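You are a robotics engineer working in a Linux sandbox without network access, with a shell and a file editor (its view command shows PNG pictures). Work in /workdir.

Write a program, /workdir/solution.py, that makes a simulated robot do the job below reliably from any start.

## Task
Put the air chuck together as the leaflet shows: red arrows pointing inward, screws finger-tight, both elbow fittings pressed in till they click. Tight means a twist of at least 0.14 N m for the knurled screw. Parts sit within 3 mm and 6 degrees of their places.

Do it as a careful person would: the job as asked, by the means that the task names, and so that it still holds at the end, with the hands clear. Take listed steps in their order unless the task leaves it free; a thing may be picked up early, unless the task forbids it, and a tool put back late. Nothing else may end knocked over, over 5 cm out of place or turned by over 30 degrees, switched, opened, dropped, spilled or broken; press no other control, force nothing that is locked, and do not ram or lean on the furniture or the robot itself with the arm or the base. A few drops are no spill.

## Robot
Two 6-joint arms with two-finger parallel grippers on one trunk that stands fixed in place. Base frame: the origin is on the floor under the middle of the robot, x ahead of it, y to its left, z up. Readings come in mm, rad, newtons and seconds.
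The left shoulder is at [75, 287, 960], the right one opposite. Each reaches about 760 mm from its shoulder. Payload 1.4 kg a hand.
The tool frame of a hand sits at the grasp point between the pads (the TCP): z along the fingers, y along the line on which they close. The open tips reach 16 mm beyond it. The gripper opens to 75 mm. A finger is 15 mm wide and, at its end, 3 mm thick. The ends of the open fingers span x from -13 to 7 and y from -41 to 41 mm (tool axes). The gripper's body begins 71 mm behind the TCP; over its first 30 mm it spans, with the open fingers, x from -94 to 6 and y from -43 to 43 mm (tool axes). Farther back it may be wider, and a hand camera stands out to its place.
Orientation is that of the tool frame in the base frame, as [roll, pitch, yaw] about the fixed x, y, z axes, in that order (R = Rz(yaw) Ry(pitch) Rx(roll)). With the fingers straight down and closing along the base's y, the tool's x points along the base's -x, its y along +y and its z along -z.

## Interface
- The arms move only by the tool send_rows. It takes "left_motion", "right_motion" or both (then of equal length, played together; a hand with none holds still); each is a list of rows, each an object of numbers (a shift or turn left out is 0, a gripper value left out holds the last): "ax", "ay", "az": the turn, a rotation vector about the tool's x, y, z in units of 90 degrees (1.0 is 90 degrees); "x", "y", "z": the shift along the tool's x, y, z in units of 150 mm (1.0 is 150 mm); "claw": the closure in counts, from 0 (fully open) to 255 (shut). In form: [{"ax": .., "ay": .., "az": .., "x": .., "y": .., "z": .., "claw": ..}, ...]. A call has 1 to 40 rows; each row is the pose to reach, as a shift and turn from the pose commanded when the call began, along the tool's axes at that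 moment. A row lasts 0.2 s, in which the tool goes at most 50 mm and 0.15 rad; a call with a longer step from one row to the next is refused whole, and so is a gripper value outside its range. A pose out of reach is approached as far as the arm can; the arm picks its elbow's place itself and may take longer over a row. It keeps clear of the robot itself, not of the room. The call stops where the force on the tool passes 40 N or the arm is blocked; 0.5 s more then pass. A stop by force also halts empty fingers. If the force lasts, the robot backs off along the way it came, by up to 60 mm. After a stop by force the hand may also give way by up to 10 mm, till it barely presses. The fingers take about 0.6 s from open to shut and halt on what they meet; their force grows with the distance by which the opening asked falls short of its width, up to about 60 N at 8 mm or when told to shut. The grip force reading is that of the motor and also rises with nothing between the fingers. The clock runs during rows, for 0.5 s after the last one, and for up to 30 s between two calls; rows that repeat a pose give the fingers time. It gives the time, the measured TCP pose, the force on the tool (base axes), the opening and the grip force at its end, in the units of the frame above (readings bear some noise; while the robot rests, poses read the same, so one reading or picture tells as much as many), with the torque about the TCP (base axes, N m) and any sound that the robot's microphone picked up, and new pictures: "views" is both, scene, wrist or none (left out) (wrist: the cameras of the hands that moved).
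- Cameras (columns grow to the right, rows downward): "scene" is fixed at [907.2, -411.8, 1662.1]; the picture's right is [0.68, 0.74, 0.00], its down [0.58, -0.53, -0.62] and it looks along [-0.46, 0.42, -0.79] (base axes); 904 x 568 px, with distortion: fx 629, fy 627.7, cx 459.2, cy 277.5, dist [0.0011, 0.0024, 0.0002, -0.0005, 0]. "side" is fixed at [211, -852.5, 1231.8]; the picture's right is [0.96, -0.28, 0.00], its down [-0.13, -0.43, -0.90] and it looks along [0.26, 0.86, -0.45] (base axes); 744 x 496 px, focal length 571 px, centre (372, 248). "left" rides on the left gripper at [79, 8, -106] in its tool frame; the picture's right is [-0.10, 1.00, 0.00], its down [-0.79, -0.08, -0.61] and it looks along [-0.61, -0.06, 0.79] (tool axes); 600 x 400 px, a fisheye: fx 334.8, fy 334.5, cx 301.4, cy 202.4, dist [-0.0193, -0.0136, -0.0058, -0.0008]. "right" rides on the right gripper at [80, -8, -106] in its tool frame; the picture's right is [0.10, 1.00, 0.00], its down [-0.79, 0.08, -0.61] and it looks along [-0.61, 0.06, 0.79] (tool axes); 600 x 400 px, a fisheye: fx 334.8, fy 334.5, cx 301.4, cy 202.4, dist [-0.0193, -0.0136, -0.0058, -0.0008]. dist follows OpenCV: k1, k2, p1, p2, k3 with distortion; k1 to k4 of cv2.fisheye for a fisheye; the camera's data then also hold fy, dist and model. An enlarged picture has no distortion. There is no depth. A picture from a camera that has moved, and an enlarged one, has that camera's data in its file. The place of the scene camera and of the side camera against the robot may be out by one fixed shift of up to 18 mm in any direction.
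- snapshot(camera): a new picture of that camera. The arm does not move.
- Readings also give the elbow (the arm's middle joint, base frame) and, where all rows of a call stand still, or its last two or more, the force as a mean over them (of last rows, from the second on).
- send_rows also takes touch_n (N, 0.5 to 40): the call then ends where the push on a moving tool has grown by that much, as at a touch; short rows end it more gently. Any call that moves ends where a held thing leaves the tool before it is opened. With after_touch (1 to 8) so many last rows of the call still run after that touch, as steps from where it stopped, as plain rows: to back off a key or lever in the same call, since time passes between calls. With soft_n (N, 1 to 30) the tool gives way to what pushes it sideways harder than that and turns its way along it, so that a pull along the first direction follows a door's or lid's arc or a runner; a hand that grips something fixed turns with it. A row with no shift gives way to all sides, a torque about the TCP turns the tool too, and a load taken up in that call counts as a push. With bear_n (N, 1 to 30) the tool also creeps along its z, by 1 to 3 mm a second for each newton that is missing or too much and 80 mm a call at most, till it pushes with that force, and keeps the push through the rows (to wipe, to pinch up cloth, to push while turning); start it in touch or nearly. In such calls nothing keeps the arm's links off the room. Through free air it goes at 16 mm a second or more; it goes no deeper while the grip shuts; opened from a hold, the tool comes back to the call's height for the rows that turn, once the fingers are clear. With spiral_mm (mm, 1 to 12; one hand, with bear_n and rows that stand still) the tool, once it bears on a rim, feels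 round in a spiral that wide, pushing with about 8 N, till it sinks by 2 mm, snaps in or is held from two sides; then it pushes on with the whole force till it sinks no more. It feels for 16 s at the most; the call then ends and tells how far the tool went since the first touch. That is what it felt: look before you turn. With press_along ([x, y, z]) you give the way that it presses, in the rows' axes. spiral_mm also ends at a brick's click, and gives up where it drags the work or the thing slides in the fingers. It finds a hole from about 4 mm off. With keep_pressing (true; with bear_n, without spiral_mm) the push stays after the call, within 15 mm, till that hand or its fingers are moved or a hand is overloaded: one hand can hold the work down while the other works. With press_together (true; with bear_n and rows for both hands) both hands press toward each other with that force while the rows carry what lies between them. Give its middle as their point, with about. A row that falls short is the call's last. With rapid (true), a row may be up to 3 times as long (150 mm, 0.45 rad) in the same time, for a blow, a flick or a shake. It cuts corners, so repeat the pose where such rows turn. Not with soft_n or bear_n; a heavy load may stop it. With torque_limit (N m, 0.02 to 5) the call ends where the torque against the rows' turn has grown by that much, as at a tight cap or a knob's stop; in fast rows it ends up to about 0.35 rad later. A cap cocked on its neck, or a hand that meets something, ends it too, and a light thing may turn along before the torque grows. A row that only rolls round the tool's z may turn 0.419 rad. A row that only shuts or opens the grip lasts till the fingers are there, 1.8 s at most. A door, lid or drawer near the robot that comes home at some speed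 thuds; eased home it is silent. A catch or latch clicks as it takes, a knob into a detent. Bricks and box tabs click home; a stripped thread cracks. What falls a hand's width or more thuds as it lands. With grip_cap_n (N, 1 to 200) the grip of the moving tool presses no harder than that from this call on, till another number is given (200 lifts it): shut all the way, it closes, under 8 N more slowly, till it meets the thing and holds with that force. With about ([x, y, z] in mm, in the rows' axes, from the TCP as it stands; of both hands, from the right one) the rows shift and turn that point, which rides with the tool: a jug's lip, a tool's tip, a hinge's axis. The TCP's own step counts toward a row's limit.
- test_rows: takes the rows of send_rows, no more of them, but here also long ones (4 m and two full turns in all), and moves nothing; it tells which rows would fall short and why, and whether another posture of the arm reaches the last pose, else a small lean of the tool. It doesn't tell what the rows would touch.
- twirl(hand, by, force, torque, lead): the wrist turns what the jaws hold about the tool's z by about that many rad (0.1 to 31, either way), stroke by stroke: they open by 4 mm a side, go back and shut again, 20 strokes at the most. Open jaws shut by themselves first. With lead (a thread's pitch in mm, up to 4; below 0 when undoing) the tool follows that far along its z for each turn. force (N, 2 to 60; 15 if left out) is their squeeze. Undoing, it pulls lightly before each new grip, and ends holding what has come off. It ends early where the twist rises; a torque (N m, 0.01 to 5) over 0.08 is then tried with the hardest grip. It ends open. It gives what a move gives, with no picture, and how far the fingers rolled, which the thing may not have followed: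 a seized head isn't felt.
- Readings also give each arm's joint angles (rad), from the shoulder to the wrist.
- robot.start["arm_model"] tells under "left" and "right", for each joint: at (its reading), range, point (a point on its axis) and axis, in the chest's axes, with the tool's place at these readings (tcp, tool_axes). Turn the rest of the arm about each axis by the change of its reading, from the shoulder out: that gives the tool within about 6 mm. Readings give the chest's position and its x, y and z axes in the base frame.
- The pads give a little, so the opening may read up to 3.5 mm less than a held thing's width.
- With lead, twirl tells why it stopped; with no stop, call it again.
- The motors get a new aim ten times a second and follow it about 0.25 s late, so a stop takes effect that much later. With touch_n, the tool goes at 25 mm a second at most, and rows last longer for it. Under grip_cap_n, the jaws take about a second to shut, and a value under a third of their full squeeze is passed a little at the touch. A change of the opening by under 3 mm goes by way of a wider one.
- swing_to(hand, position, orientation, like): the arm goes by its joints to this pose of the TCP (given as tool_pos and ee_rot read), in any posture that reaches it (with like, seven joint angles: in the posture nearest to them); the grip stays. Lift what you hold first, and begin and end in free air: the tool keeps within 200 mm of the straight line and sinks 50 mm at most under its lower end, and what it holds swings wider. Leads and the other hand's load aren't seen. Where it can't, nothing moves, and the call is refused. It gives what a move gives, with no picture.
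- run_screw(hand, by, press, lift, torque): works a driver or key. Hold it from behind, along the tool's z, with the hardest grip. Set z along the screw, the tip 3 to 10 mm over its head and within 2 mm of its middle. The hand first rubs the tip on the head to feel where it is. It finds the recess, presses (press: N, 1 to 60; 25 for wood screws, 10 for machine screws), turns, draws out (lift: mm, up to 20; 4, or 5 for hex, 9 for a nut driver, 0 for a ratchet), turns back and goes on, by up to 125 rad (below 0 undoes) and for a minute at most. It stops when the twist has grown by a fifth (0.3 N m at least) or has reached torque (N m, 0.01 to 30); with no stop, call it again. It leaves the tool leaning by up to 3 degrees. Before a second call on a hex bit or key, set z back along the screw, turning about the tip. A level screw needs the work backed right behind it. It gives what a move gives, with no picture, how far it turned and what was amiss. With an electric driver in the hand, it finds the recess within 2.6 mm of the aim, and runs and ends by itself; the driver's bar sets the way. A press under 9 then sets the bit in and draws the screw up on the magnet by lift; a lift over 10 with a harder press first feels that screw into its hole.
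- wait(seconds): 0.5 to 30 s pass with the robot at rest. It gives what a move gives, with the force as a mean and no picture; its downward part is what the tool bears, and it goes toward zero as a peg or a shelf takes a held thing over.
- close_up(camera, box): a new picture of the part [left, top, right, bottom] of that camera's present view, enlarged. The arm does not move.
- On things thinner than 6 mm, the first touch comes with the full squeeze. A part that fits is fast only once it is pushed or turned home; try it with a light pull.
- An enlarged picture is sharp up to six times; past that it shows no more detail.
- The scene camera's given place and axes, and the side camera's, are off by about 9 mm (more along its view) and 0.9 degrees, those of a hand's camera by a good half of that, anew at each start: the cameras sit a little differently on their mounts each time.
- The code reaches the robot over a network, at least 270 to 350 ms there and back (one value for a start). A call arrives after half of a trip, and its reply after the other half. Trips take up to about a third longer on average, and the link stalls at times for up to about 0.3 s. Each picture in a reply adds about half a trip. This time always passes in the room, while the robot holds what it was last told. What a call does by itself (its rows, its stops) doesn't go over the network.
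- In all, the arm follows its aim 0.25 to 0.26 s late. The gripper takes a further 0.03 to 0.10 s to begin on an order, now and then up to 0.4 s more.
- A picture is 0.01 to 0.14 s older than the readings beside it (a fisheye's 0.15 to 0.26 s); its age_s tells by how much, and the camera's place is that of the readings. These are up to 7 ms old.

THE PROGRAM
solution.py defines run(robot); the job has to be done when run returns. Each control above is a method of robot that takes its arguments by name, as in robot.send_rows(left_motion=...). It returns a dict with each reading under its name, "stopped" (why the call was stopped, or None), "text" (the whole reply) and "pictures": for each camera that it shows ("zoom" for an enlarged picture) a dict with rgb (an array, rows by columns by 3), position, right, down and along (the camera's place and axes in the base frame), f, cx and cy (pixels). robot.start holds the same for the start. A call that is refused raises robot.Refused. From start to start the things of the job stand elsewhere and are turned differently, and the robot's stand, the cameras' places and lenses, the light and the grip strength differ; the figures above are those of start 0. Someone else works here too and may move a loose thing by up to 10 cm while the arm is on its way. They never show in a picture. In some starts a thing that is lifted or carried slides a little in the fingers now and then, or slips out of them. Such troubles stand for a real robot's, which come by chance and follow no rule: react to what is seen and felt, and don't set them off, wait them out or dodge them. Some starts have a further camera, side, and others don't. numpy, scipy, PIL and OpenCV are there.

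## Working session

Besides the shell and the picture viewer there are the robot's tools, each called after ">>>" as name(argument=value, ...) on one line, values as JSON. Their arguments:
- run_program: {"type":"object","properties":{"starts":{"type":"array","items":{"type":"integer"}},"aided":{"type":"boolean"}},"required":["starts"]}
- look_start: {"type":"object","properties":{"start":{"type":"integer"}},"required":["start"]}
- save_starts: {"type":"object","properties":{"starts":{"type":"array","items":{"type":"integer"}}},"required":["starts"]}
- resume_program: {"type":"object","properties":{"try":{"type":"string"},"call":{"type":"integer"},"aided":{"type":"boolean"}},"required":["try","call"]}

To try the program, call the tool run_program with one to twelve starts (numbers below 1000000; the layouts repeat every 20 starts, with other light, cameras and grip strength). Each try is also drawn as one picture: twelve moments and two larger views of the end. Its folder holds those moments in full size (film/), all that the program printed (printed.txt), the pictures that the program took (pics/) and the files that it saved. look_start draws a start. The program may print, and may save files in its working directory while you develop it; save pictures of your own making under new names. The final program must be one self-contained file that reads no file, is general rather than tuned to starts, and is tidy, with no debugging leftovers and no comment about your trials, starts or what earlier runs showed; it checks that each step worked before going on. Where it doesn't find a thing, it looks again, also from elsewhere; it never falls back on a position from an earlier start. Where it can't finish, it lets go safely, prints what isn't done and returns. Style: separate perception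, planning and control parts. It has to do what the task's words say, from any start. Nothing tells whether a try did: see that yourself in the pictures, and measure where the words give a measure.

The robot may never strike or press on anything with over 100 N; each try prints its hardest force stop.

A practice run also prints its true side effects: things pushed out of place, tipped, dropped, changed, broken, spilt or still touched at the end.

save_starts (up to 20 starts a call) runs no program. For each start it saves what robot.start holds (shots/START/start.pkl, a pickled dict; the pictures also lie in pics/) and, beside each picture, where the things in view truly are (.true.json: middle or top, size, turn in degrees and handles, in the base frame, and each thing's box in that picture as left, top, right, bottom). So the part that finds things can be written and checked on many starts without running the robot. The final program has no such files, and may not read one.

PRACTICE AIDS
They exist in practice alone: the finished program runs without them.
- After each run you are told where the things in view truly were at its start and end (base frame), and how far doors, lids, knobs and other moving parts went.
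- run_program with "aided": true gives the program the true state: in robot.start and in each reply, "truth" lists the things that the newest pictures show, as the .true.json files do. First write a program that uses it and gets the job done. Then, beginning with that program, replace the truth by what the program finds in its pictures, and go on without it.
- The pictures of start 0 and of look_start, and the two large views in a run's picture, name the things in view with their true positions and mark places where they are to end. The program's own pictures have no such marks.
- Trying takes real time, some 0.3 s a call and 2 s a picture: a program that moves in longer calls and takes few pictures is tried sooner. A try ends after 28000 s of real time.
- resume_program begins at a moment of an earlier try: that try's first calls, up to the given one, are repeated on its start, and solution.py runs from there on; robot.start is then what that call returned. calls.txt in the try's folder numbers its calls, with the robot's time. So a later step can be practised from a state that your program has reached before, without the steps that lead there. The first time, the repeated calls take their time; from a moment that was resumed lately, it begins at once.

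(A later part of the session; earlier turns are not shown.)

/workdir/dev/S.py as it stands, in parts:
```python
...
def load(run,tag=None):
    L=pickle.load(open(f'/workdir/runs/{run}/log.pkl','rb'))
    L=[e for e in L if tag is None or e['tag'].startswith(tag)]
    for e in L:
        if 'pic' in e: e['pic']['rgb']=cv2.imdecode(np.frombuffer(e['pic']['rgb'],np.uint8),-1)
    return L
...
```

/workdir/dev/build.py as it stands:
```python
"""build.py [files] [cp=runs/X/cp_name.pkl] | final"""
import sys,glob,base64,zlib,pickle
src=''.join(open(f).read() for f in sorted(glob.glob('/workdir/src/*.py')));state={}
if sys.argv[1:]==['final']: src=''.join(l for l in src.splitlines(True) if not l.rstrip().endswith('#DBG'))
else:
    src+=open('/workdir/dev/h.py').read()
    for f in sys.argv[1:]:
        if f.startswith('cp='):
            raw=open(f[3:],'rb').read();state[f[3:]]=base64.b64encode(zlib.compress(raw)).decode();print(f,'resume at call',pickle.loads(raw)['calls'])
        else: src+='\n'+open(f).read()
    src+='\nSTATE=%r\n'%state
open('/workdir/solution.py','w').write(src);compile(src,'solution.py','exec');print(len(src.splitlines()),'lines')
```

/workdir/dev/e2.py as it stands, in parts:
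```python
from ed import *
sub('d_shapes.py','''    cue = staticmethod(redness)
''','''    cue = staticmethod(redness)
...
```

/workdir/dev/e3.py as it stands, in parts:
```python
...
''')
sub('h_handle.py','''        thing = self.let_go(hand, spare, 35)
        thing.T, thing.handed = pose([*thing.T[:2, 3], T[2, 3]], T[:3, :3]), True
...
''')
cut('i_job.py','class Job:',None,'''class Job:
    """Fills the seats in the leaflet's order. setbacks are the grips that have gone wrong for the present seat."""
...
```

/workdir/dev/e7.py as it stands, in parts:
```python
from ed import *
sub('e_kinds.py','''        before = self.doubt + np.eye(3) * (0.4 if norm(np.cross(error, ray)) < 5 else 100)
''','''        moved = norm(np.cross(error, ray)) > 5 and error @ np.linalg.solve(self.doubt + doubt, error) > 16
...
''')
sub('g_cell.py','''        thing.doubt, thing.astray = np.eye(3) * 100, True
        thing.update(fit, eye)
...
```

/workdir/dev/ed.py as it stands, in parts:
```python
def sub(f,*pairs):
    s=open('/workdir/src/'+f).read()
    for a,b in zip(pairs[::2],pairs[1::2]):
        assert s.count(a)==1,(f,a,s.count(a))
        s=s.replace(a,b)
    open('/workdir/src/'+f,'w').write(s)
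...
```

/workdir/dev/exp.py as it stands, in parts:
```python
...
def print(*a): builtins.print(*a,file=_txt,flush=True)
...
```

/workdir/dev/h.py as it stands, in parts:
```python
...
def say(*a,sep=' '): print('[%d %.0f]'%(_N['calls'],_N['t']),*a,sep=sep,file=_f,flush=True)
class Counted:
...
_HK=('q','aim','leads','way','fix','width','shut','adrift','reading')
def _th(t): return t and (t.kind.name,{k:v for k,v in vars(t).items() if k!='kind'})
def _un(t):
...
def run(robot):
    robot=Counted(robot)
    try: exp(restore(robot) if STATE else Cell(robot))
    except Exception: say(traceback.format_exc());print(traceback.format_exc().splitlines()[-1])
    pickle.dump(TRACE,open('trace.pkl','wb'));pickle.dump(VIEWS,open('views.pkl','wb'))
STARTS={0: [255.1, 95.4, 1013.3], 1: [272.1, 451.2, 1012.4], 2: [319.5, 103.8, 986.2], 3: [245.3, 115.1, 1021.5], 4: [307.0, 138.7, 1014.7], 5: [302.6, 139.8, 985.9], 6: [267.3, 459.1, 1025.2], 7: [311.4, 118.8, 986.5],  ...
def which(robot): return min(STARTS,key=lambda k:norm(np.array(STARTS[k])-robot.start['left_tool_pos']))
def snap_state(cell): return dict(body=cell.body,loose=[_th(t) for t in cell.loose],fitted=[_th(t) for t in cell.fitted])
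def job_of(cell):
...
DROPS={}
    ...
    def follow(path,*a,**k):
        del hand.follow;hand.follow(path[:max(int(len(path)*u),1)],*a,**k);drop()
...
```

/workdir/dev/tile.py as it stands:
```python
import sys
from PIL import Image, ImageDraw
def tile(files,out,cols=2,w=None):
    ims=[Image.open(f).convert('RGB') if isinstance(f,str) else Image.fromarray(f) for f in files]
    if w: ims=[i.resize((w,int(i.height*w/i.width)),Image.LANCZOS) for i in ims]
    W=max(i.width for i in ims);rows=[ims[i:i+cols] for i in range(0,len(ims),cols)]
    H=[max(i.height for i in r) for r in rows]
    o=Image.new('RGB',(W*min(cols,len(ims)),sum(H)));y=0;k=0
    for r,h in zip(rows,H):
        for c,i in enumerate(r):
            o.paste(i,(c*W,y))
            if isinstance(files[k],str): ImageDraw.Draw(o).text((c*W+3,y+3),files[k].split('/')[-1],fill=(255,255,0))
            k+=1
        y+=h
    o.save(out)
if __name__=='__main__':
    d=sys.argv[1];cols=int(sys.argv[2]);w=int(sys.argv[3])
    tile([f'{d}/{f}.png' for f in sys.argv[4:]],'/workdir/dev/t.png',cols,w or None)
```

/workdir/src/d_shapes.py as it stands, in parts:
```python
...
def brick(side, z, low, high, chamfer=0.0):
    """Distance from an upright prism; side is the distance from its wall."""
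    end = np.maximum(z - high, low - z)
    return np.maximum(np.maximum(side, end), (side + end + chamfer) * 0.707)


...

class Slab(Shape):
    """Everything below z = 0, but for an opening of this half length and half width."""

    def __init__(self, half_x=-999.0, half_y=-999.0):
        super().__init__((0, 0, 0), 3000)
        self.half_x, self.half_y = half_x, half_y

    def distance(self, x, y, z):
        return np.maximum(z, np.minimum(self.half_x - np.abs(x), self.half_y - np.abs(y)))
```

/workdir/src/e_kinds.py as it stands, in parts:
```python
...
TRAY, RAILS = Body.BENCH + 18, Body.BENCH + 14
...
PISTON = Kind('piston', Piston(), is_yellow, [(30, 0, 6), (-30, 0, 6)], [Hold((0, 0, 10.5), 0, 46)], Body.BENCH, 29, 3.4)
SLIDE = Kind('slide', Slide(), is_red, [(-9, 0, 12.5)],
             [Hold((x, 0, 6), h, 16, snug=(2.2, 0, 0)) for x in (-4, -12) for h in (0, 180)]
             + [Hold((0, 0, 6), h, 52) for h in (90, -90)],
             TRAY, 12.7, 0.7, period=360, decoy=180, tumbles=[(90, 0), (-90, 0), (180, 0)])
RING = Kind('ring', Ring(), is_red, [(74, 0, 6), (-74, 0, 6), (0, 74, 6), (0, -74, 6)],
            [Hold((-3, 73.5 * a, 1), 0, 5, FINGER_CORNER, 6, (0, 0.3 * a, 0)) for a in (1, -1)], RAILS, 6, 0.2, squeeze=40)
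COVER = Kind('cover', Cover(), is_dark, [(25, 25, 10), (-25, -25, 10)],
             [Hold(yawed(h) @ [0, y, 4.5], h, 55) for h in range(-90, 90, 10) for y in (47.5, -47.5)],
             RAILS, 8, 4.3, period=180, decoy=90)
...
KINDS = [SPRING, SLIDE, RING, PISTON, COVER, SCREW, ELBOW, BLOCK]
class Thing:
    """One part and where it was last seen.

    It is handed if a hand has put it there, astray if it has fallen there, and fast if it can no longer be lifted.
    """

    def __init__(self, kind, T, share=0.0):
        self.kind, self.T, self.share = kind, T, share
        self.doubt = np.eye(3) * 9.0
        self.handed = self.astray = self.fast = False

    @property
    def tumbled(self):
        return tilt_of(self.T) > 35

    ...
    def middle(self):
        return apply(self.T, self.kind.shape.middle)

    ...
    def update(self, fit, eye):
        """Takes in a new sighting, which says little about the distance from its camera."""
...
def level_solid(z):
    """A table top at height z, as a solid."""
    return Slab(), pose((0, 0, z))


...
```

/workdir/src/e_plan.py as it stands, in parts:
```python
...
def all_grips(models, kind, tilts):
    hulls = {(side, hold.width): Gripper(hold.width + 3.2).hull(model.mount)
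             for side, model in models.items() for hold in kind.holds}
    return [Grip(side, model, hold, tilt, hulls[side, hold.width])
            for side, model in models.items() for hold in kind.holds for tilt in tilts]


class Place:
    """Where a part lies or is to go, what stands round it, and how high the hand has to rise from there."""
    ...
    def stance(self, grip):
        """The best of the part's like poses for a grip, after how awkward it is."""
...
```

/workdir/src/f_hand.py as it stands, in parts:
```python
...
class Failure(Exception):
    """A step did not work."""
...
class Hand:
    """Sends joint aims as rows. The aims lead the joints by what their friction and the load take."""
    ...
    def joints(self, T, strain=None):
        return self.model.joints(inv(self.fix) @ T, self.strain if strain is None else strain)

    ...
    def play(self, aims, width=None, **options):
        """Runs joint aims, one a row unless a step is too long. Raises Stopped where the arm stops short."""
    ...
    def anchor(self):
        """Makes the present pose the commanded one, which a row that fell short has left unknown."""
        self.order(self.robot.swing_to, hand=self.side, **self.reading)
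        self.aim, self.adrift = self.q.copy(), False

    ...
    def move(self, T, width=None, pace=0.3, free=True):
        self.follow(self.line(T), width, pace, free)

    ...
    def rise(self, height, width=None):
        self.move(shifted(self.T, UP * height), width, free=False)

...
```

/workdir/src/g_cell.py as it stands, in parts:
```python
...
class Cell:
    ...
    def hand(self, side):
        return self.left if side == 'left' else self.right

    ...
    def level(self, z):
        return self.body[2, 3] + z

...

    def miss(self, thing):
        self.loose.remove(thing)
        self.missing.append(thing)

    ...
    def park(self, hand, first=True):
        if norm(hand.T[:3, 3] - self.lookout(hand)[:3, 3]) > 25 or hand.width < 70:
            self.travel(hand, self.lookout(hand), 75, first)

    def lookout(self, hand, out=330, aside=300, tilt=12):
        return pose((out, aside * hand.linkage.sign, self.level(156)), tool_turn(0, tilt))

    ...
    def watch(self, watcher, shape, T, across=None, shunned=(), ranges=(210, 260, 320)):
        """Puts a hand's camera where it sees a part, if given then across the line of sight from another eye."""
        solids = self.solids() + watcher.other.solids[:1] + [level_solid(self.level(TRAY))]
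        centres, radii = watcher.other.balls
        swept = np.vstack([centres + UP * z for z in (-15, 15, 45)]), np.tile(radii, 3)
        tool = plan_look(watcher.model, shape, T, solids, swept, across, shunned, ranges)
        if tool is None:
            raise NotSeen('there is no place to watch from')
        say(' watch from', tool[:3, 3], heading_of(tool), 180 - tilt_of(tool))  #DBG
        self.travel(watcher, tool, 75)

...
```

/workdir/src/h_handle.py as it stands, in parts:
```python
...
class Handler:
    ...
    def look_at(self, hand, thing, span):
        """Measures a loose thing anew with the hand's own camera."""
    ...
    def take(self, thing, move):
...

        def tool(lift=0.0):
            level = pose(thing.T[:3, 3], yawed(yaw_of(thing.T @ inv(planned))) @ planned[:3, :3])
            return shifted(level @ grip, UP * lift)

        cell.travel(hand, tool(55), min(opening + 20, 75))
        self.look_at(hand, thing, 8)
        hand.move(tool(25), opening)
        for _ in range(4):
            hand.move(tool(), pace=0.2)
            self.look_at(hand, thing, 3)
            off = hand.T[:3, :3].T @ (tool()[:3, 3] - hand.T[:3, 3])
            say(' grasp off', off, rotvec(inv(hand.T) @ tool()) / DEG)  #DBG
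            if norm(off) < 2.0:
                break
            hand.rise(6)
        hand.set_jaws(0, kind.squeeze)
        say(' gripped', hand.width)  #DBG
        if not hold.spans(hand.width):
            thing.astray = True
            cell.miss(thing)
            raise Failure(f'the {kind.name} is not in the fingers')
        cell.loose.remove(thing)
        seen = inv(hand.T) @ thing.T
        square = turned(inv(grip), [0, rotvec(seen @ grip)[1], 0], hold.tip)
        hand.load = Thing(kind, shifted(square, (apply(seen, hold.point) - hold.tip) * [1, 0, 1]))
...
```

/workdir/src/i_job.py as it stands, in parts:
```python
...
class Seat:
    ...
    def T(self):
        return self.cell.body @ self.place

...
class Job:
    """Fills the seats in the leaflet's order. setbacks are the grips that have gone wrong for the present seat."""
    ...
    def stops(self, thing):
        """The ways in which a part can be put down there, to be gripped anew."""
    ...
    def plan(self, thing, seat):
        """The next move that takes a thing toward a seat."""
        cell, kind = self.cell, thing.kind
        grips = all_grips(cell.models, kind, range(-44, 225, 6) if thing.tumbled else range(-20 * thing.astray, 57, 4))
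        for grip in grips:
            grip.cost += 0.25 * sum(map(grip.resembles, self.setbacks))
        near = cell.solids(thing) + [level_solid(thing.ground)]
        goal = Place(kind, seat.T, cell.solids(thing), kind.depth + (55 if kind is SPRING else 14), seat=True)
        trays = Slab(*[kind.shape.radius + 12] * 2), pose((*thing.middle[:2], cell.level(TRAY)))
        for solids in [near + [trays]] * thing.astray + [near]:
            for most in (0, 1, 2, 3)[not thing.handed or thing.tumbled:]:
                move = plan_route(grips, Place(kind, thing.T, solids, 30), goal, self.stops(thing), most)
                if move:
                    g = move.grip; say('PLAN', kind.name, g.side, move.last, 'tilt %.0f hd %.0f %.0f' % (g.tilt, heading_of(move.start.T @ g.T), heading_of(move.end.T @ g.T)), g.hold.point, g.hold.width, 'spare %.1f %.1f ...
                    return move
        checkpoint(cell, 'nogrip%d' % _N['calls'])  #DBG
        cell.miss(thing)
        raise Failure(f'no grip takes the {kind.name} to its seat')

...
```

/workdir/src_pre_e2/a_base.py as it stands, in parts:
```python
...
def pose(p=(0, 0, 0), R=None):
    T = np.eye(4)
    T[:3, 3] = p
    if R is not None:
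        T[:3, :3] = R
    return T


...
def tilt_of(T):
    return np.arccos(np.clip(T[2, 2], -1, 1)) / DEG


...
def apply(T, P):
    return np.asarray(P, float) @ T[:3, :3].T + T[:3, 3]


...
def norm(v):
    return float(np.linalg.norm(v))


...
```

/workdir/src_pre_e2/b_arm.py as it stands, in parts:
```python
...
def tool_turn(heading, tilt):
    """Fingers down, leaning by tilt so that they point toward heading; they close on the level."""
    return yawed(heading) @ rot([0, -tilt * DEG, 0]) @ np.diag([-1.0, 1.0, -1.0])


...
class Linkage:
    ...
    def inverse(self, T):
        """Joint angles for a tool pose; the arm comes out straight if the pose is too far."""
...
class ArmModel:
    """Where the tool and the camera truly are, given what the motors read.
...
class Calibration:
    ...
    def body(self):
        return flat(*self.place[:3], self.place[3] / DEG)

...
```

View /workdir/dev/t.png

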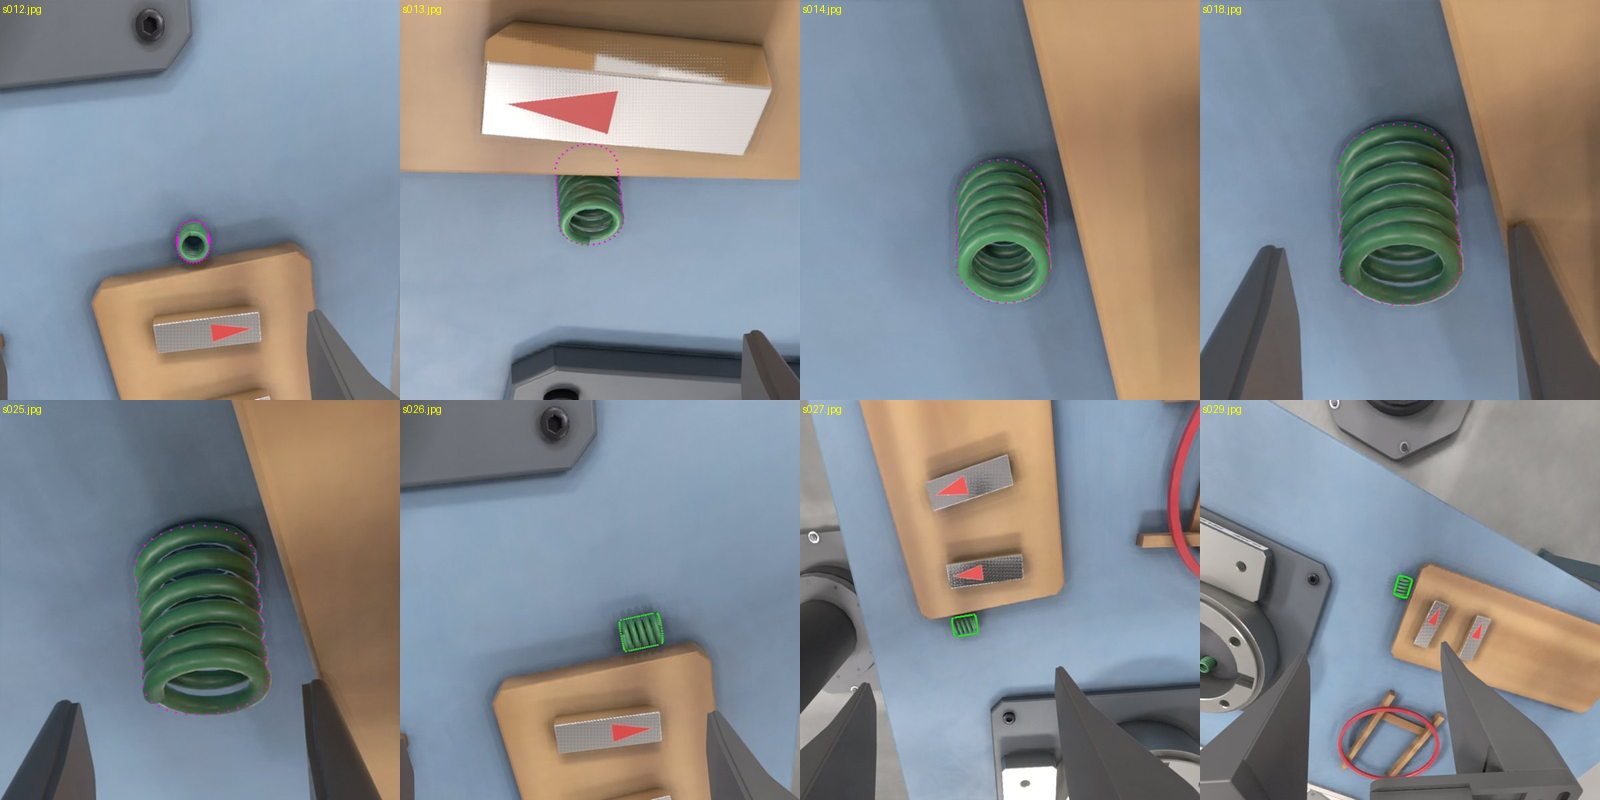

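```bash
cd /workdir/dev; cat > e8.py <<'EOF'
from ed import *
import glob,json
sub('e_kinds.py','return tilt_of(self.T) > 35','return bool(tilt_of(self.T) > 35)',
'''    It is handed if a hand has put it there, astray if it has fallen there, and fast if it can no longer be lifted.
''','''    It is handed if a hand has put it there, astray if it has fallen there, and fast if it can no longer be lifted.
    bumps are solids that fingers have come down on beside it.
''','''        self.handed = self.astray = self.fast = False
''','''        self.handed = self.astray = self.fast = False
        self.bumps = []
''')
sub('d_shapes.py','''class Slab(Shape):''','''class Post(Shape):
    """Something that has been felt, but not seen. Origin: the middle of its top."""

    def __init__(self):
        super().__init__((0, 0, -15), 17)

    def distance(self, x, y, z):
        return brick(np.hypot(x, y) - 6, z, -30, 0)


class Slab(Shape):''')
sub('g_cell.py','''        solids = self.solids() + watcher.other.solids[:1] + [level_solid(self.level(TRAY))]
''','''        solids = self.solids() + watcher.other.solids[:1] + [self.trays_round(shape, T)]
''','''    def miss(self, thing):''','''    def trays_round(self, shape, T):
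        """A solid that stands for the trays, which may be anywhere but close to this part."""
        half = shape.radius + 13
        return Slab(half, half), pose((*apply(T, shape.middle)[:2], self.level(TRAY)))

    def miss(self, thing):''')
sub('i_job.py','''        trays = Slab(*[kind.shape.radius + 12] * 2), pose((*thing.middle[:2], cell.level(TRAY)))
        for solids in [near + [trays]] * thing.astray + [near]:
            for most in (0, 1, 2, 3)[not thing.handed or thing.tumbled:]:''','''        for solids in [near + [cell.trays_round(*thing.solid)]] * thing.astray + [near]:
            for most in range(0 if thing.handed and not thing.tumbled else 1, 4):''','[level_solid(thing.ground)]','[level_solid(thing.ground)] + thing.bumps')
sub('h_handle.py','''        for _ in range(4):
            hand.move(tool(), pace=0.2)
            self.look_at(hand, thing, 3)
''','''        for tries in range(4):
            hand.move(tool(), pace=0.2, free=not thing.astray)
            too_high = hand.T[2, 3] - tool()[2, 3]
            self.look_at(hand, thing, 3)
''','''                break
            hand.rise(6)
''','''                break
            if tries and min(too_high, hand.T[2, 3] - tool()[2, 3]) > 3.5:
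                tips = apply(hand.T, [(1, side * (hand.width / 2 + 2), 14) for side in (1, -1)])
                thing.bumps += [(Post(), pose(tip)) for tip in tips]
                raise Failure(f'something is in the way beside the {kind.name}')
            if tries < 3:
                hand.rise(6)
''')
L={}
for n in range(20):
    d={}
    for f in glob.glob('../shots/%d/pics/*.true.json'%n):
        j=json.load(open(f));j=j['things'] if isinstance(j,dict) else j
        for t in j: d[t['name']]=t['centre'][:2]
    L[n]=[round(v) for k in('bronze piston','chuck cover','red seal ring') for v in d[k]]
s=open('h.py').read();i=s.index('STARTS={');j=s.index('def snap_state')
s=s[:i]+'LAYOUTS=%r\n'%L+'''def which(cell):
    def cost(v): return sum(min([norm(t.T[:2,3]-cell.body[:2,3]+[565,0]-v[2*i:2*i+2]) for t in cell.loose if t.kind is k]+[50]) for i,k in enumerate((PISTON,COVER,RING)))
    return min(LAYOUTS,key=lambda k:cost(LAYOUTS[k]))
'''+s[j:]
s=s.replace("{k:v for k,v in vars(t).items() if k!='kind'}","{k:v for k,v in vars(t).items() if k not in('kind','bumps')}")
open('h.py','w').write(s);print(L)
EOF
python e8.py 2>&1 | cut -c1-300; ls ../shots/0/pics | head
```

```text
{0: [619, 408, 595, -257, 642, 214], 1: [587, 424, 606, -246, 633, 262], 2: [640, 416, 633, -264, 624, 209], 3: [689, 373, 638, -250, 622, 204], 4: [613, 404, 615, -223, 612, 224], 5: [553, 417, 604, -233, 609, 217], 6: [675, 409, 611, -258, 637, 213], 7: [674, 404, 629, -220, 630, 245], 8: [589, 40
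000_left.json
000_left.png
000_left.true.json
000_right.json
000_right.png
000_right.true.json
000_scene.json
000_scene.png
000_scene.true.json
000_side.json
```

```bash
cd /workdir/dev; cat > x10.py <<'EOF'
def exp(cell):
    J=Job(cell);J.stages=J.stages[:4];prep=J.prepare
    def prepare():
        prep();w=which(cell)
        DROPS.update({0:dict(spring=[0]),1:dict(spring=[None,.5]),2:dict(spring=[1]),3:dict(piston=[.55]),4:dict(piston=[1]),5:dict(slide=[0,None,.6]),6:dict(slide=[None,1]),
            7:dict(ring=[.5]),8:dict(ring=[1]),9:dict(cover=[.6]),10:dict(cover=[1],slide=[.8])}.get(w,{}))
        say('DROPS',w,DROPS)
        if w in(11,1):
            h=cell.left
            try: h.follow([h.linkage.inverse(pose((420,-20,960),tool_turn(0,10)))]);h.other.follow([h.other.linkage.inverse(pose((420,-130,960),tool_turn(0,10)))])
            except Failure as e: say('test',e,h.adrift,h.other.adrift)
            for h in cell.hands:
                if h.adrift:
                    q=h.q.copy();h.anchor();say('anchored',(h.q-q)*1e3);h.play([h.aim]*3);say('after',(h.q-q)*1e3)
            for h in cell.hands[::-1]: cell.park(h);say('parked',(h.q-h.joints(cell.lookout(h)))*1e3)
        return True
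    J.prepare=prepare;J.run()
EOF
cd ..; python dev/build.py dev/x10.py
```

```text
2629 lines
```

>>> run_program(starts=[121,125])

```text
start 121: the program ran to its end; ended at 1310 s after 466 calls; force stops 0; side effects: none; picture: runs/025_start121/film.png
truly, at the start (base frame, mm): green spring middle [385.0, 437.0, 768.0], turned -84.0 degrees; green spring middle [391.0, 383.0, 768.0], turned -84.0 degrees; green spring middle [397.0, 328.0, 768.0], turned -84.0 degrees; bronze piston middle [587.0, 424.0, 748.0], turned -84.0 degrees; wedge slide middle [427.0, 271.0, 764.0], turned 10.0 degrees; wedge slide middle [433.0, 219.0, 764.0], turned 2.0 degrees; red seal ring middle [633.0, 262.0, 757.0], turned -93.0 degrees; chuck cover middle [606.0, -246.0, 759.0], turned -91.0 degrees; locating block middle [388.0, -222.0, 769.0], turned 11.0 degrees; locating block middle [394.0, -266.0, 769.0], turned 5.0 degrees; locating block middle [400.0, -310.0, 769.0], turned 11.0 degrees; locating block middle [406.0, -353.0, 770.0], turned 5.0 degrees; knurled screw middle [446.0, -229.0, 761.0], turned -82.0 degrees; knurled screw middle [455.0, -299.0, 761.0], turned -82.0 degrees; knurled screw middle [465.0, -368.0, 761.0], turned -82.0 degrees; knurled screw middle [475.0, -437.0, 761.0], turned -82.0 degrees
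truly, at the end (base frame, mm): green spring middle [551.0, -24.0, 762.0], turned -148.0 degrees; green spring middle [551.0, 24.0, 762.0], turned 83.0 degrees; green spring middle [594.0, 0.0, 762.0], turned -33.0 degrees; bronze piston middle [566.0, 0.0, 781.0], turned -95.0 degrees; wedge slide middle [564.0, -42.0, 795.0], turned -89.0 degrees; wedge slide middle [565.0, 42.0, 795.0], turned 90.0 degrees; red seal ring middle [565.0, 0.0, 799.0], turned -133.0 degrees; chuck cover middle [565.0, 0.0, 807.0], turned -90.0 degrees; locating block middle [388.0, -222.0, 769.0], turned 11.0 degrees; locating block middle [394.0, -266.0, 769.0], turned 5.0 degrees; locating block middle [400.0, -310.0, 769.0], turned 11.0 degrees; locating block middle [406.0, -353.0, 770.0], turned 5.0 degrees; knurled screw middle [446.0, -229.0, 761.0], turned -82.0 degrees; knurled screw middle [455.0, -299.0, 761.0], turned -82.0 degrees; knurled screw middle [465.0, -368.0, 761.0], turned -82.0 degrees; knurled screw middle [475.0, -437.0, 761.0], turned -82.0 degrees
The chuck is assembled.

start 125: the program ran to its end; ended at 2520 s after 427 calls; force stops 0; side effects: none; picture: runs/025_start125/film.png
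truly, at the start (base frame, mm): green spring middle [386.0, 424.0, 768.0], turned -90.0 degrees; green spring middle [385.0, 369.0, 768.0], turned -90.0 degrees; green spring middle [385.0, 314.0, 768.0], turned -90.0 degrees; bronze piston middle [553.0, 417.0, 748.0], turned -127.0 degrees; wedge slide middle [409.0, 254.0, 764.0], turned 4.0 degrees; wedge slide middle [409.0, 202.0, 764.0], turned -4.0 degrees; red seal ring middle [609.0, 217.0, 757.0], turned -98.0 degrees; chuck cover middle [604.0, -233.0, 759.0], turned -85.0 degrees; locating block middle [393.0, -174.0, 769.0], turned 4.0 degrees; locating block middle [394.0, -218.0, 769.0], turned -2.0 degrees; locating block middle [395.0, -262.0, 769.0], turned 4.0 degrees; locating block middle [396.0, -306.0, 770.0], turned -2.0 degrees; knurled screw middle [449.0, -188.0, 761.0], turned -89.0 degrees; knurled screw middle [451.0, -258.0, 761.0], turned -89.0 degrees; knurled screw middle [452.0, -328.0, 761.0], turned -89.0 degrees; knurled screw middle [454.0, -398.0, 761.0], turned -89.0 degrees
truly, at the end (base frame, mm): green spring middle [552.0, -24.0, 762.0], turned -140.0 degrees; green spring middle [550.0, 24.0, 762.0], turned 1.0 degrees; green spring middle [593.0, 0.0, 762.0], turned -44.0 degrees; bronze piston middle [565.0, 0.0, 781.0], turned -137.0 degrees; wedge slide middle [382.0, -20.0, 748.0], turned -163.0 degrees; wedge slide middle [364.0, 25.0, 746.0], turned -65.0 degrees; red seal ring middle [609.0, 217.0, 757.0], turned -98.0 degrees; chuck cover middle [604.0, -233.0, 759.0], turned -85.0 degrees; locating block middle [393.0, -174.0, 769.0], turned 4.0 degrees; locating block middle [394.0, -218.0, 769.0], turned -2.0 degrees; locating block middle [395.0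, -262.0, 769.0], turned 4.0 degrees; locating block middle [396.0, -306.0, 770.0], turned -2.0 degrees; knurled screw middle [449.0, -188.0, 761.0], turned -89.0 degrees; knurled screw middle [451.0, -258.0, 761.0], turned -89.0 degrees; knurled screw middle [452.0, -328.0, 761.0], turned -89.0 degrees; knurled screw middle [454.0, -398.0, 761.0], turned -89.0 degrees
Stopped: the slide is not where it was.
Not fitted: slide, slide, ring, cover.
```

```bash
cd /workdir; W=170 N=44 dev/L 025_start121 "DROPS" "register|trim|look |approach|swayed|bedded|measure|grasp off|landed|CHECKP|gripped"; echo;  W=200 N=50 dev/L 025_start125 "SEAT slide" "register|trim|approach|swayed|bedded|measure|grasp off|landed|CHECKP"
```

```text
40 DROPS 1 {'spring': [None, 0.5]}
41 test the left arm fell short True False
42 anchored [-0.35 -2.84 5.65 -3.9 -1.3 -1.61]
43 after [-0.73 -0.89 3.26 -2.54 -1.72 -1.56]
43 parked [1.78 -0.05 3.62 0.28 0.05 1. ]
44 parked [5.92 -1.2 -2.41 9.21 1.85 -2.36]
44 === SEAT spring [28. 0. -49.] 
44 PLAN spring left True tilt 44 hd -60 -10 [0. 0. 13.] 16 spare 7.0 7.0 up [-0. -0. 1.] [0. 0. 1.]
69 INSPECT spring 2 share 0.98 93 [-0.02 -0.42 0.38 0.7 0.08 0. ]
69 === SEAT spring [-14. 24.25 -49. ] 
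69 PLAN spring left False tilt 8 hd 0 -0 [0. 0. 13.] 16 spare 7.0 7.0 up [-0. -0. 1.] [0. 0. 1.]
80 FORCED DROP spring 0.5 [437.43 178.12 787.81]
82 FAILURE the held thing left the tool
82 LOST spring [437.55 178.14 787.83] 0.2 
87 seek spring [437.62 178.21 797.83] 70 0.97 [439. 184. 752.] [0.02 0.05 1. ]
89 confirm 1.04 60 [439.55 180.7 750.65] [0.02 0.04 1. ] moved [0.61 -3.38 -1.62]
89 PLAN spring left False tilt 20 hd 0 -0 [0. 0. 13.] 16 spare 5.5 7.0 up [0. 0. 1.] [0. 0. 1.]
97 FAILURE something is in the way beside the spring
98 PLAN spring left False tilt -4 hd 80 10 [0. 0. 13.] 16 spare 7.0 7.0 up [0. 0. 1.] [0. 0. 1.]
106 FAILURE something is in the way beside the spring
107 FAILURE no grip takes the spring to its seat
110 seek spring [439.93 180.37 748.76] 70 0.96 [439. 183. 753.] [0.01 0.04 1. ]
112 confirm 1.04 60 [440.19 182.18 750.87] [0.02 0.03 1. ] moved [1.15 -1.17 -1.67]
112 PLAN spring left False tilt 32 hd 0 -0 [0. 0. 13.] 16 spare 5.5 7.0 up [0. 0. 1.] [0. 0. 1.]
120 FAILURE something is in the way beside the spring
121 PLAN spring left False tilt 8 hd -80 -0 [0. 0. 13.] 16 spare 7.0 7.0 up [0.1 -0. 1. ] [0. 0. 1.]
131 set down [-0.97 0.83 1.09 0. 0.14 -0.1 ]
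135 PLAN spring right True tilt 44 hd -0 90 [0. 0. 13.] 16 spare 7.0 2.7 up [0. 0. 1.] [0. 0. 1.]
163 INSPECT spring 2 share 0.97 85 [0.14 -0.61 0.6 -0.21 -0.49 -0. ]
163 === SEAT spring [-14. -24.25 -49. ] 
163 PLAN spring left True tilt 44 hd -30 -90 [0. 0. 13.] 16 spare 7.0 2.7 up [-0. -0. 1.] [0. 0. 1.]
200 INSPECT spring 2 share 0.98 83 [0.14 0.55 0.18 -0.26 0.64 0. ]
200 === SEAT spring [28. 0. -49.] again
203 INSPECT spring 2 share 1.01 88 [-0.05 -0.26 0.14 0.96 0.93 0. ]
203 === SEAT spring [-14. 24.25 -49. ] again
207 INSPECT spring 2 share 1.02 44 [-0.31 -0.22 0.82 0.51 0.52 0. ]
207 === SEAT piston [0. 0. -29.] 
209 survey ('slide', 0.81, 431.0, 223.0, 757.0, 2) ('slide', 0.81, 426.0, 274.0, 757.0, 10) ('ring', 1.03, 632.0, 264.0, 750.0, 0) ('cover', 0.81, 608.0, -251.0, 753.0, -
209 PLAN piston left True tilt 40 hd -0 -10 [0. 0. 10.5] 46 spare 7.0 5.5 up [0. -0. 1.] [0. 0. 1.]
240 INSPECT piston 2 share 0.78 491 [0.53 -0.5 -0.55 -0.06 -0.01 -0.02]
240 === SEAT slide [0. 41.3 -12.7] 
240 PLAN slide left False tilt 0 hd 2 -0 [-12. 0. 6.] 16 spare 7.0 7.0 up [0. -0. 1.] [0. 0. 1.]
250 set down [0.24 0.36 2.04 0.11 -0.19 0.06]
254 PLAN slide right True tilt 52 hd -0 90 [-12. 0. 6.] 16 spare 7.0 7.0 up [0. 0. 1.] [0. 0. 1.]

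183 === SEAT slide [0. 41.3 -12.7] 
183 PLAN slide left False tilt 0 hd -94 -0 [0. 0. 6.] 52 spare 7.0 7.0 up [0. -0. 1.] [0. 0. 1.]
185 look slide share 0.92 147 moved [4.24 -2.6 0.02] yaw -3.9
188 look slide share 0.95 145 moved [0.38 -0.54 0.64] yaw -3.9
189 gripped 51.0
190 FORCED DROP slide 0 [399.88 207.21 789.57]
192 FAILURE the held thing left the tool
192 LOST slide [400.14 206.75 790.15] 0.0 
196 seek slide [400.13 206.75 796.15] 70 0.94 [401. 208. 764.] [0.01 0.1 0.99]
198 confirm 0.99 156 [400.69 206.06 764.79] [0. -0.01 1. ] moved [0.13 -2.18 0.36]
198 PLAN slide left False tilt 0 hd 86 -90 [0. 0. 6.] 52 spare 7.0 7.0 up [0. -0. 1.] [0. 0. 1.]
200 look slide share 0.87 123 moved [-1.6 -0.77 -2.79] yaw -2.9
203 look slide share 0.99 146 moved [0.78 -0.21 -0.14] yaw -2.9
204 gripped 51.3
209 set down [0.54 1.31 3.81 0.13 0.05 -0.4 ]
213 PLAN slide left True tilt 40 hd -0 -89 [-12. 0. 6.] 16 spare 7.0 5.5 up [0. 0. 1.] [0. 0. 1.]
215 look slide share 1.03 160 moved [0.74 2.07 2.46] yaw 179.2
218 look slide share 0.94 158 moved [1.45 -1.41 1.18] yaw 179.3
221 look slide share 0.99 159 moved [0.07 -0.83 0.23] yaw 179.0
224 look slide share 0.96 159 moved [1.13 0.43 -0.08] yaw 179.2
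227 look slide share 1.01 159 moved [-1.4 -1.34 -0.03] yaw 178.7
228 gripped 14.7
230 TEXT ['stopped in row 9 (left hand): the held thing left the tool']
230 LOST slide [390.04 -5.45 854.51] 0.4 
234 seek slide [390.28 -5.65 860.5 ] 70 0.86 [359. 26. 742.] [-0.07 -0.01 -1. ] 0.76 [428. -29. 757.] [0.99 0.02 0.16] 0.72 [426. 18. 765.] [-1. -0.01 -0.06]
236 confirm 0.79 113 [358.44 26.87 747.28] [0.01 0. -1. ] moved [-0.7 1.36 5.02]
236 FAILURE no grip takes the slide to its seat
240 seek slide [358.64 26.92 747.18] 70 0.92 [428. -2. 748.] [0.99 0.01 0.13] 0.84 [426. -20. 765.] [0.99 0.01 0.13] 0.63 [317. 79. 745.] [0.98 0. -0.17]
242 confirm 0.81 115 [438.9 21. 758.68] [0.98 0.13 -0.12] moved [10.69 22.62 10.8 ]
242 FAILURE no grip takes the slide to its seat
245 seek slide [438.7 20.78 758.82] 70 0.62 [494. -17. 800.] [-0.95 -0.33 -0.01] 0.62 [494. -17. 800.] [-0.95 -0.33 -0.01]
247 confirm 0.38 45 [498.09 -20.98 791.16] [-0.93 -0.36 -0.01] moved [4.46 -4.37 -9.27]
250 seek slide [438.7 20.78 758.82] 120 0.95 [358. 31. 750.] [0.02 -0. -1. ] 0.70 [454. 46. 771.] [0. 1. -0.04] 0.70 [454. 46. 771.] [0. 1. -0.04]
252 confirm 0.92 113 [355.76 31.92 745.07] [-0.02 0. -1. ] moved [-1.96 1.2 -5.41]
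252 FAILURE no grip takes the slide to its seat
256 seek slide [356.28 30.69 745.96] 70 0.88 [424. 24. 767.] [0.99 0.01 0.13] 0.82 [428. -30. 747.] [0.99 0.01 0.13] 0.67 [320. 81. 765.] [0.98 0. -0.17]
258 confirm 0.87 28 [430.91 11.44 743.91] [0.99 0.01 0.13] moved [6.72 -12.07 -23.06]
261 seek slide [356.28 30.69 745.96] 120 0.80 [373. -87. 756.] [0.79 0.61 -0.1 ]
263 confirm 0.03 122 [366.45 -75.05 779.01] [0.79 0.6 -0.1 ] moved [-6.36 12.38 23.33]
266 seek slide [356.28 30.69 745.96] 120 0.86 [416. 125. 754.] [-0.76 0.64 -0.1 ] 0.74 [413. 121. 755.] [-0.77 0.64 -0.07] 0.72 [474. 139. 746.] [0.4 -0.91 -0.09]
268 confirm 0.09 167 [408.09 118.52 775.77] [-0.76 0.64 -0.13] moved [-8.01 -6.02 22.09]
271 seek slide [356.28 30.69 745.96] 170 0.94 [355. 32. 754.] [0.02 0.02 -1. ] 0.79 [284. -120. 768.] [0.95 0.31 0. ] 0.77 [289. -135. 746.] [0.95 0.3 0.01]
273 confirm 0.91 114 [355.14 32.55 745.03] [-0.02 0.01 -1. ] moved [0.04 0.53 -8.53]
273 FAILURE no grip takes the slide to its seat
277 seek slide [355.62 31.41 745.94] 70 0.90 [427. -16. 757.] [0.99 0.01 0.14] 0.89 [425. 23. 767.] [0.99 0.01 0.14] 0.68 [355. 29. 749.] [-0.91 -0.42 0.01]
279 confirm 0.84 30 [427.52 -16.11 760.24] [0.99 0.01 0.13] moved [0.68 -0.58 3.57]
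282 seek slide [355.62 31.41 745.94] 120 0.86 [359. 30. 743.] [0.02 0. -1. ] 0.78 [368. -83. 754.] [0.78 0.62 -0.1 ] 0.74 [363. -75. 756.] [0.78 0.63 -0.07]
284 confirm 0.92 123 [352.95 37.57 742.14] [-0.01 0.03 -1. ] moved [-6.09 7.24 -0.55]
284 FAILURE no grip takes the slide to its seat
288 seek slide [352.97 37.48 742.22] 70 0.90 [355. 28. 745.] [-0.11 -0.06 -0.99] 0.69 [357. 27. 740.] [0.91 0.41 -0.08] 0.67 [354. 29. 743.] [-0.91 -0.42 -0.03]
```

```bash
cd /workdir
W=130 N=60 dev/L 025_start121 "PLAN slide right" "register|trim|look |approach|grasp off|CHECKP|measure|SEAT"; ls runs/025_start125/*.pkl | head -8; grep CHECKP runs/025_start12*/log.txt | awk '{print $2,$4,$6,$8}' | tr '\n' ';' | cut -c1-900
```

```text
254 PLAN slide right True tilt 52 hd -0 90 [-12. 0. 6.] 16 spare 7.0 7.0 up [0. 0. 1.] [0. 0. 1.]
264 gripped 15.1
277 landed [-0.24 0.08 0.18] [1.43 -2.75 1.37]
278 swayed [1.87 1.92 -3.03] [2.08 -2.93 1.48]
279 bedded [2.26 -0.26 7.97] [2.49 -4.42 1.99]
280 bedded [3.43 -1.08 6.87] [2.2 -6.35 2.96]
281 bedded [4.19 -0.5 4.91] [2.04 -8.34 3.71]
294 landed [-0.31 -1.56 0.7 ] [-0.01 0.46 -0.36]
295 swayed [3.34 -2.6 0.31] [-0.59 -0.38 -0.23]
296 swayed [2.93 -3.01 -0.14] [-1.28 -1.5 0.46]
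297 swayed [3.33 -2.17 0.01] [-1.94 -2.64 1.29]
310 landed [0.94 -0.25 1.92] [0.75 -0.6 0.38]
311 swayed [-1.61 -2.38 -9.54] [0.49 -0.19 0.15]
312 bedded [-0.35 -1.9 2.25] [0.64 -0.88 -0.11]
313 bedded [0.47 -1.98 2.5 ] [0.3 -1.38 -0.29]
314 bedded [0.34 -2.03 1.84] [-0.11 -1.99 -0.35]
315 snug [1.79 -1.59 3.2 ] [0.34 -1.97 -0.44]
321 INSPECT slide 2 share 1.02 266 [0.47 -0.1 -0.07 -0.16 -0.68 0.1 ]
321 PLAN slide left True tilt 52 hd 10 -90 [-12. 0. 6.] 16 spare 7.0 7.0 up [0. -0. 1.] [0. 0. 1.]
336 gripped 15.2
346 landed [-0.14 1.41 2.49] [-0.36 0.12 1.05]
347 swayed [1.14 2.73 -0.01] [0.28 -0.43 1.04]
348 swayed [1.28 2.06 0.23] [0.53 -1.08 0.85]
349 swayed [3.81 3.47 -0.34] [1.44 -2.27 0.34]
359 landed [-0.79 0.12 -1.22] [-0.7 -1.53 0.18]
360 swayed [-3.56 -0.75 -12.42] [-1.3 -0.34 0.56]
361 bedded [-4.82 -1.33 0.19] [-2.45 0.04 0.84]
362 snug [-3.7 -1.2 1.21] [-3.01 0.28 1.11]
363 snug [-2.95 -1.38 1.32] [-3.06 0.33 1.12]
364 snug [-1.71 -1.72 1.71] [-3.16 0.52 0.95]
370 INSPECT slide 2 share 0.97 290 [-3.57 -0.09 -0.11 0.39 -0.96 0.37]
370 FAILURE the slide is not in its place
371 PLAN slide right True tilt 48 hd 90 90 [-12. 0. 6.] 16 spare 7.0 2.7 up [-0. 0. 1.] [0. 0. 1.]
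384 gripped 15.5
394 landed [-0.49 1.39 5.18] [-0.12 0.39 -0.19]
395 swayed [-0.31 -0.89 0.16] [-0.58 0.48 -0.39]
396 swayed [0.85 -1.94 -0.19] [-1.54 0.31 -0.58]
397 swayed [1.65 -0.1 -8.04] [-1.65 -0.55 -0.59]
398 bedded [-2.16 -1.12 0.46] [-1.57 -0.21 -0.26]
399 snug [1.15 0.7 0.73] [-1.44 0.2 -0.28]
405 INSPECT slide 2 share 0.94 253 [0.53 -0.41 -0.05 0.55 -0.66 1.72]
405 PLAN ring left True tilt 36 hd 40 -0 [-3. 73.5 1. ] 5 spare 7.0 7.0 up [0. -0. 1.] [0. 0. 1.]
411 gripped 4.3
421 landed [-0.77 0.6 -0.83] [0.35 0.44 0.13]
422 swayed [-2.56 0.09 -9.14] [0.94 1.24 -0.04]
423 bedded [-1.32 1.97 -5.15] [1.46 1.8 -0.1 ]
424 snug [-1.42 2.33 -5.72] [1.56 1.78 -0.3 ]
432 INSPECT ring 2 share 0.59 338 [-0. 0.55 -0.25 -0.08 -0.07 0. ]
435 INSPECT slide 2 share 0.95 267 [0.65 0.04 0.1 -0.28 -1.5 1.16]
438 INSPECT slide 2 share 0.95 261 [0.74 -0.54 0.04 0.26 -1.06 1.12]
438 PLAN cover right True tilt 28 hd -1 -0 [0. -47.5 4.5] 55 spare 7.0 7.0 up [0. 0. 1.] [0. 0. 1.]
444 gripped 54.2
455 landed [-0.19 -0.33 -2.03] [-0.46 0.61 -0.37]
456 swayed [-0.22 -1.33 -8.18] [-0.7 1.06 -0.46]
457 bedded [-0.47 -0.55 0.08] [-0.76 1.24 -0.46]
463 INSPECT cover 2 share 0.69 1487 [-0.37 -0.28 0.01 0.17 0.13 -0.21]
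runs/025_start125/cp_n1.pkl
runs/025_start125/cp_n2.pkl
runs/025_start125/cp_n3.pkl
runs/025_start125/cp_n4.pkl
runs/025_start125/cp_nogrip236.pkl
runs/025_start125/cp_nogrip242.pkl
runs/025_start125/cp_nogrip252.pkl
runs/025_start125/cp_nogrip273.pkl
198] n1 246 41;313] nogrip107 416 99;515] n2 667 124;606] n3 809 131;613] n3 819 132;624] n3 834 134;715] n4 997 145;920] n5 1312 170;1122] n6 1577 197;1206] n7 1678 212;1213] n7 1689 215;1224] n7 1702 218;1295] n8 1811 232;195] n1 243 44;369] n2 452 65;448] n3 565 75;455] n3 575 76;466] n3 589 79;535] n4 701 88;714] nogrip236 1134 298;775] nogrip242 1190 311;869] nogrip252 1496 545;1078] nogrip273 2089 983;1195] nogrip284 2373 1195;1269] nogrip290 2638 1410;1381] nogrip300 3063 1721;1498] nogrip311 3368 1947;1563] nogrip317 3421 1963;1609] nogrip323 3622 2139;1815] nogrip344 4172 2531;2021] nogrip365 4803 2979;2231] nogrip386 5337 3367;
```

```bash
cd /workdir/dev; cat > C.py <<'EOF'
from S import *
def checkpoint(*a): pass
def _un(t):
    if not t: return None
    o=Thing([k for k in KINDS if k.name==t[0]][0],None);vars(o).update(t[1]);return o
def cell_of(path):
    s=pickle.load(open('/workdir/runs/'+path,'rb'));cell=Cell.__new__(Cell);vars(cell).update(s['cell']);hs=[]
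    for side,d in zip(('left','right'),s['hands']):
        h=Hand.__new__(Hand);h.side=side;h.model=ArmModel(side,d['mount']);h.model.values=d['values'];h.linkage=h.model.linkage
        for k,v in d.items():
            if k not in('mount','values','load'): setattr(h,k,v)
        h.load=_un(d['load']);hs.append(h)
    cell.left,cell.right=cell.hands=tuple(hs);hs[0].other,hs[1].other=hs[1],hs[0]
    cell.missing=[];cell.loose=[_un(t) for t in s['loose']];cell.fitted=[_un(t) for t in s['fitted']];return cell
EOF
cat > f1.py <<'EOF'
from C import *
import S
S._N=dict(calls=0);S.checkpoint=checkpoint
cell=cell_of('025_start125/cp_nogrip236.pkl');J=Job(cell);thing=[t for t in cell.loose if t.astray][0];print(thing.T,thing.ground)
kind=SLIDE;grips=all_grips(cell.models,kind,range(-44,245,6))
P=Place(kind,thing.T,cell.solids(thing)+[level_solid(thing.ground)],30)
def ok(P): return [(g.side[0],g.hold.heading,int(g.hold.point[0]),g.tilt,round(c,1)) for g in grips for c in [P.stance(g)[0]] if np.isfinite(c) and g.hold.width>20]
t=time.time();print('start',ok(P),time.time()-t)
for P in J.stops(thing)[24::3]: print(P.poses[0][:3,2],P.poses[0][:3,0],[o[:2]+o[3:] for o in ok(P) if o[0]=='l'][::1][:1],[o[:2]+o[3:] for o in ok(P) if o[0]=='l'][-1:])
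EOF
python f1.py | cut -c1-900
```

```text
[[ -0.42   0.91   0.01 358.6 ]
 [  0.91   0.42   0.    26.91]
 [ -0.     0.01  -1.   753.18]
 [  0.     0.     0.     1.  ]] 740.6580313848036
start [('l', 90, 0, 148, np.float64(0.9)), ('l', 90, 0, 154, np.float64(0.7)), ('l', 90, 0, 160, np.float64(0.6)), ('l', 90, 0, 166, np.float64(0.5)), ('l', 90, 0, 172, np.float64(0.5)), ('l', 90, 0, 178, np.float64(0.5)), ('l', 90, 0, 184, np.float64(0.6)), ('l', 90, 0, 190, np.float64(0.8)), ('l', -90, 0, 166, np.float64(1.7)), ('l', -90, 0, 172, np.float64(0.2)), ('l', -90, 0, 178, np.float64(0.1)), ('l', -90, 0, 184, np.float64(0.1)), ('l', -90, 0, 190, np.float64(0.1)), ('l', -90, 0, 196, np.float64(0.2)), ('l', -90, 0, 202, np.float64(0.2)), ('l', -90, 0, 208, np.float64(0.2)), ('l', -90, 0, 214, np.float64(0.3)), ('l', -90, 0, 220, np.float64(0.3)), ('l', -90, 0, 226, np.float64(0.4)), ('r', -90, 0, 172, np.float64(0.7)), ('r', -90, 0, 178, np.float64(0.2)), ('r', -90, 0, 184, np.float64(0.1)), ('r', -90, 0, 190, np.float64(0.1)), ('r', -90, 0, 196, np.float64(0.2)), ('r', -90, 0,
[ 0. -1.  0.] [1. 0. 0.] [('l', -90, 76, np.float64(0.5))] [('l', -90, 130, np.float64(0.2))]
[ 1. -0.  0.] [0. 1. 0.] [('l', -90, 82, np.float64(0.2))] [('l', -90, 136, np.float64(0.1))]
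[0. 1. 0.] [-1.  0.  0.] [] []
[-1.  0.  0.] [-0. -1.  0.] [('l', 90, -44, np.float64(0.1))] [('l', 90, -44, np.float64(0.1))]
[0. 1. 0.] [1. 0. 0.] [] []
[-1.  0.  0.] [0. 1. 0.] [('l', -90, -44, np.float64(0.1))] [('l', -90, -44, np.float64(0.1))]
[-0. -1.  0.] [-1.  0.  0.] [('l', 90, 76, np.float64(0.5))] [('l', 90, 130, np.float64(0.2))]
[ 1. -0.  0.] [-0. -1.  0.] [('l', 90, 82, np.float64(0.2))] [('l', 90, 136, np.float64(0.1))]
[ 0. -0. -1.] [1. 0. 0.] [('l', -90, 166, np.float64(0.6))] [('l', -90, 220, np.float64(0.4))]
[ 0. -0. -1.] [0. 1. 0.] [('l', -90, 172, np.float64(0.2))] [('l', -90, 226, np.float64(0.3))]
[ 0.  0. -1.] [-1.  0.  0.] [('l', 90, 166, np.float64(0.6))] [('l', 90, 220, np.float64(0.4))]
[-0.  0. -1.] [-0. -1.  0.] [('l', 90, 172, np.float64(0.2))] [('l', 90, 226, np.float64(0.3))]
```

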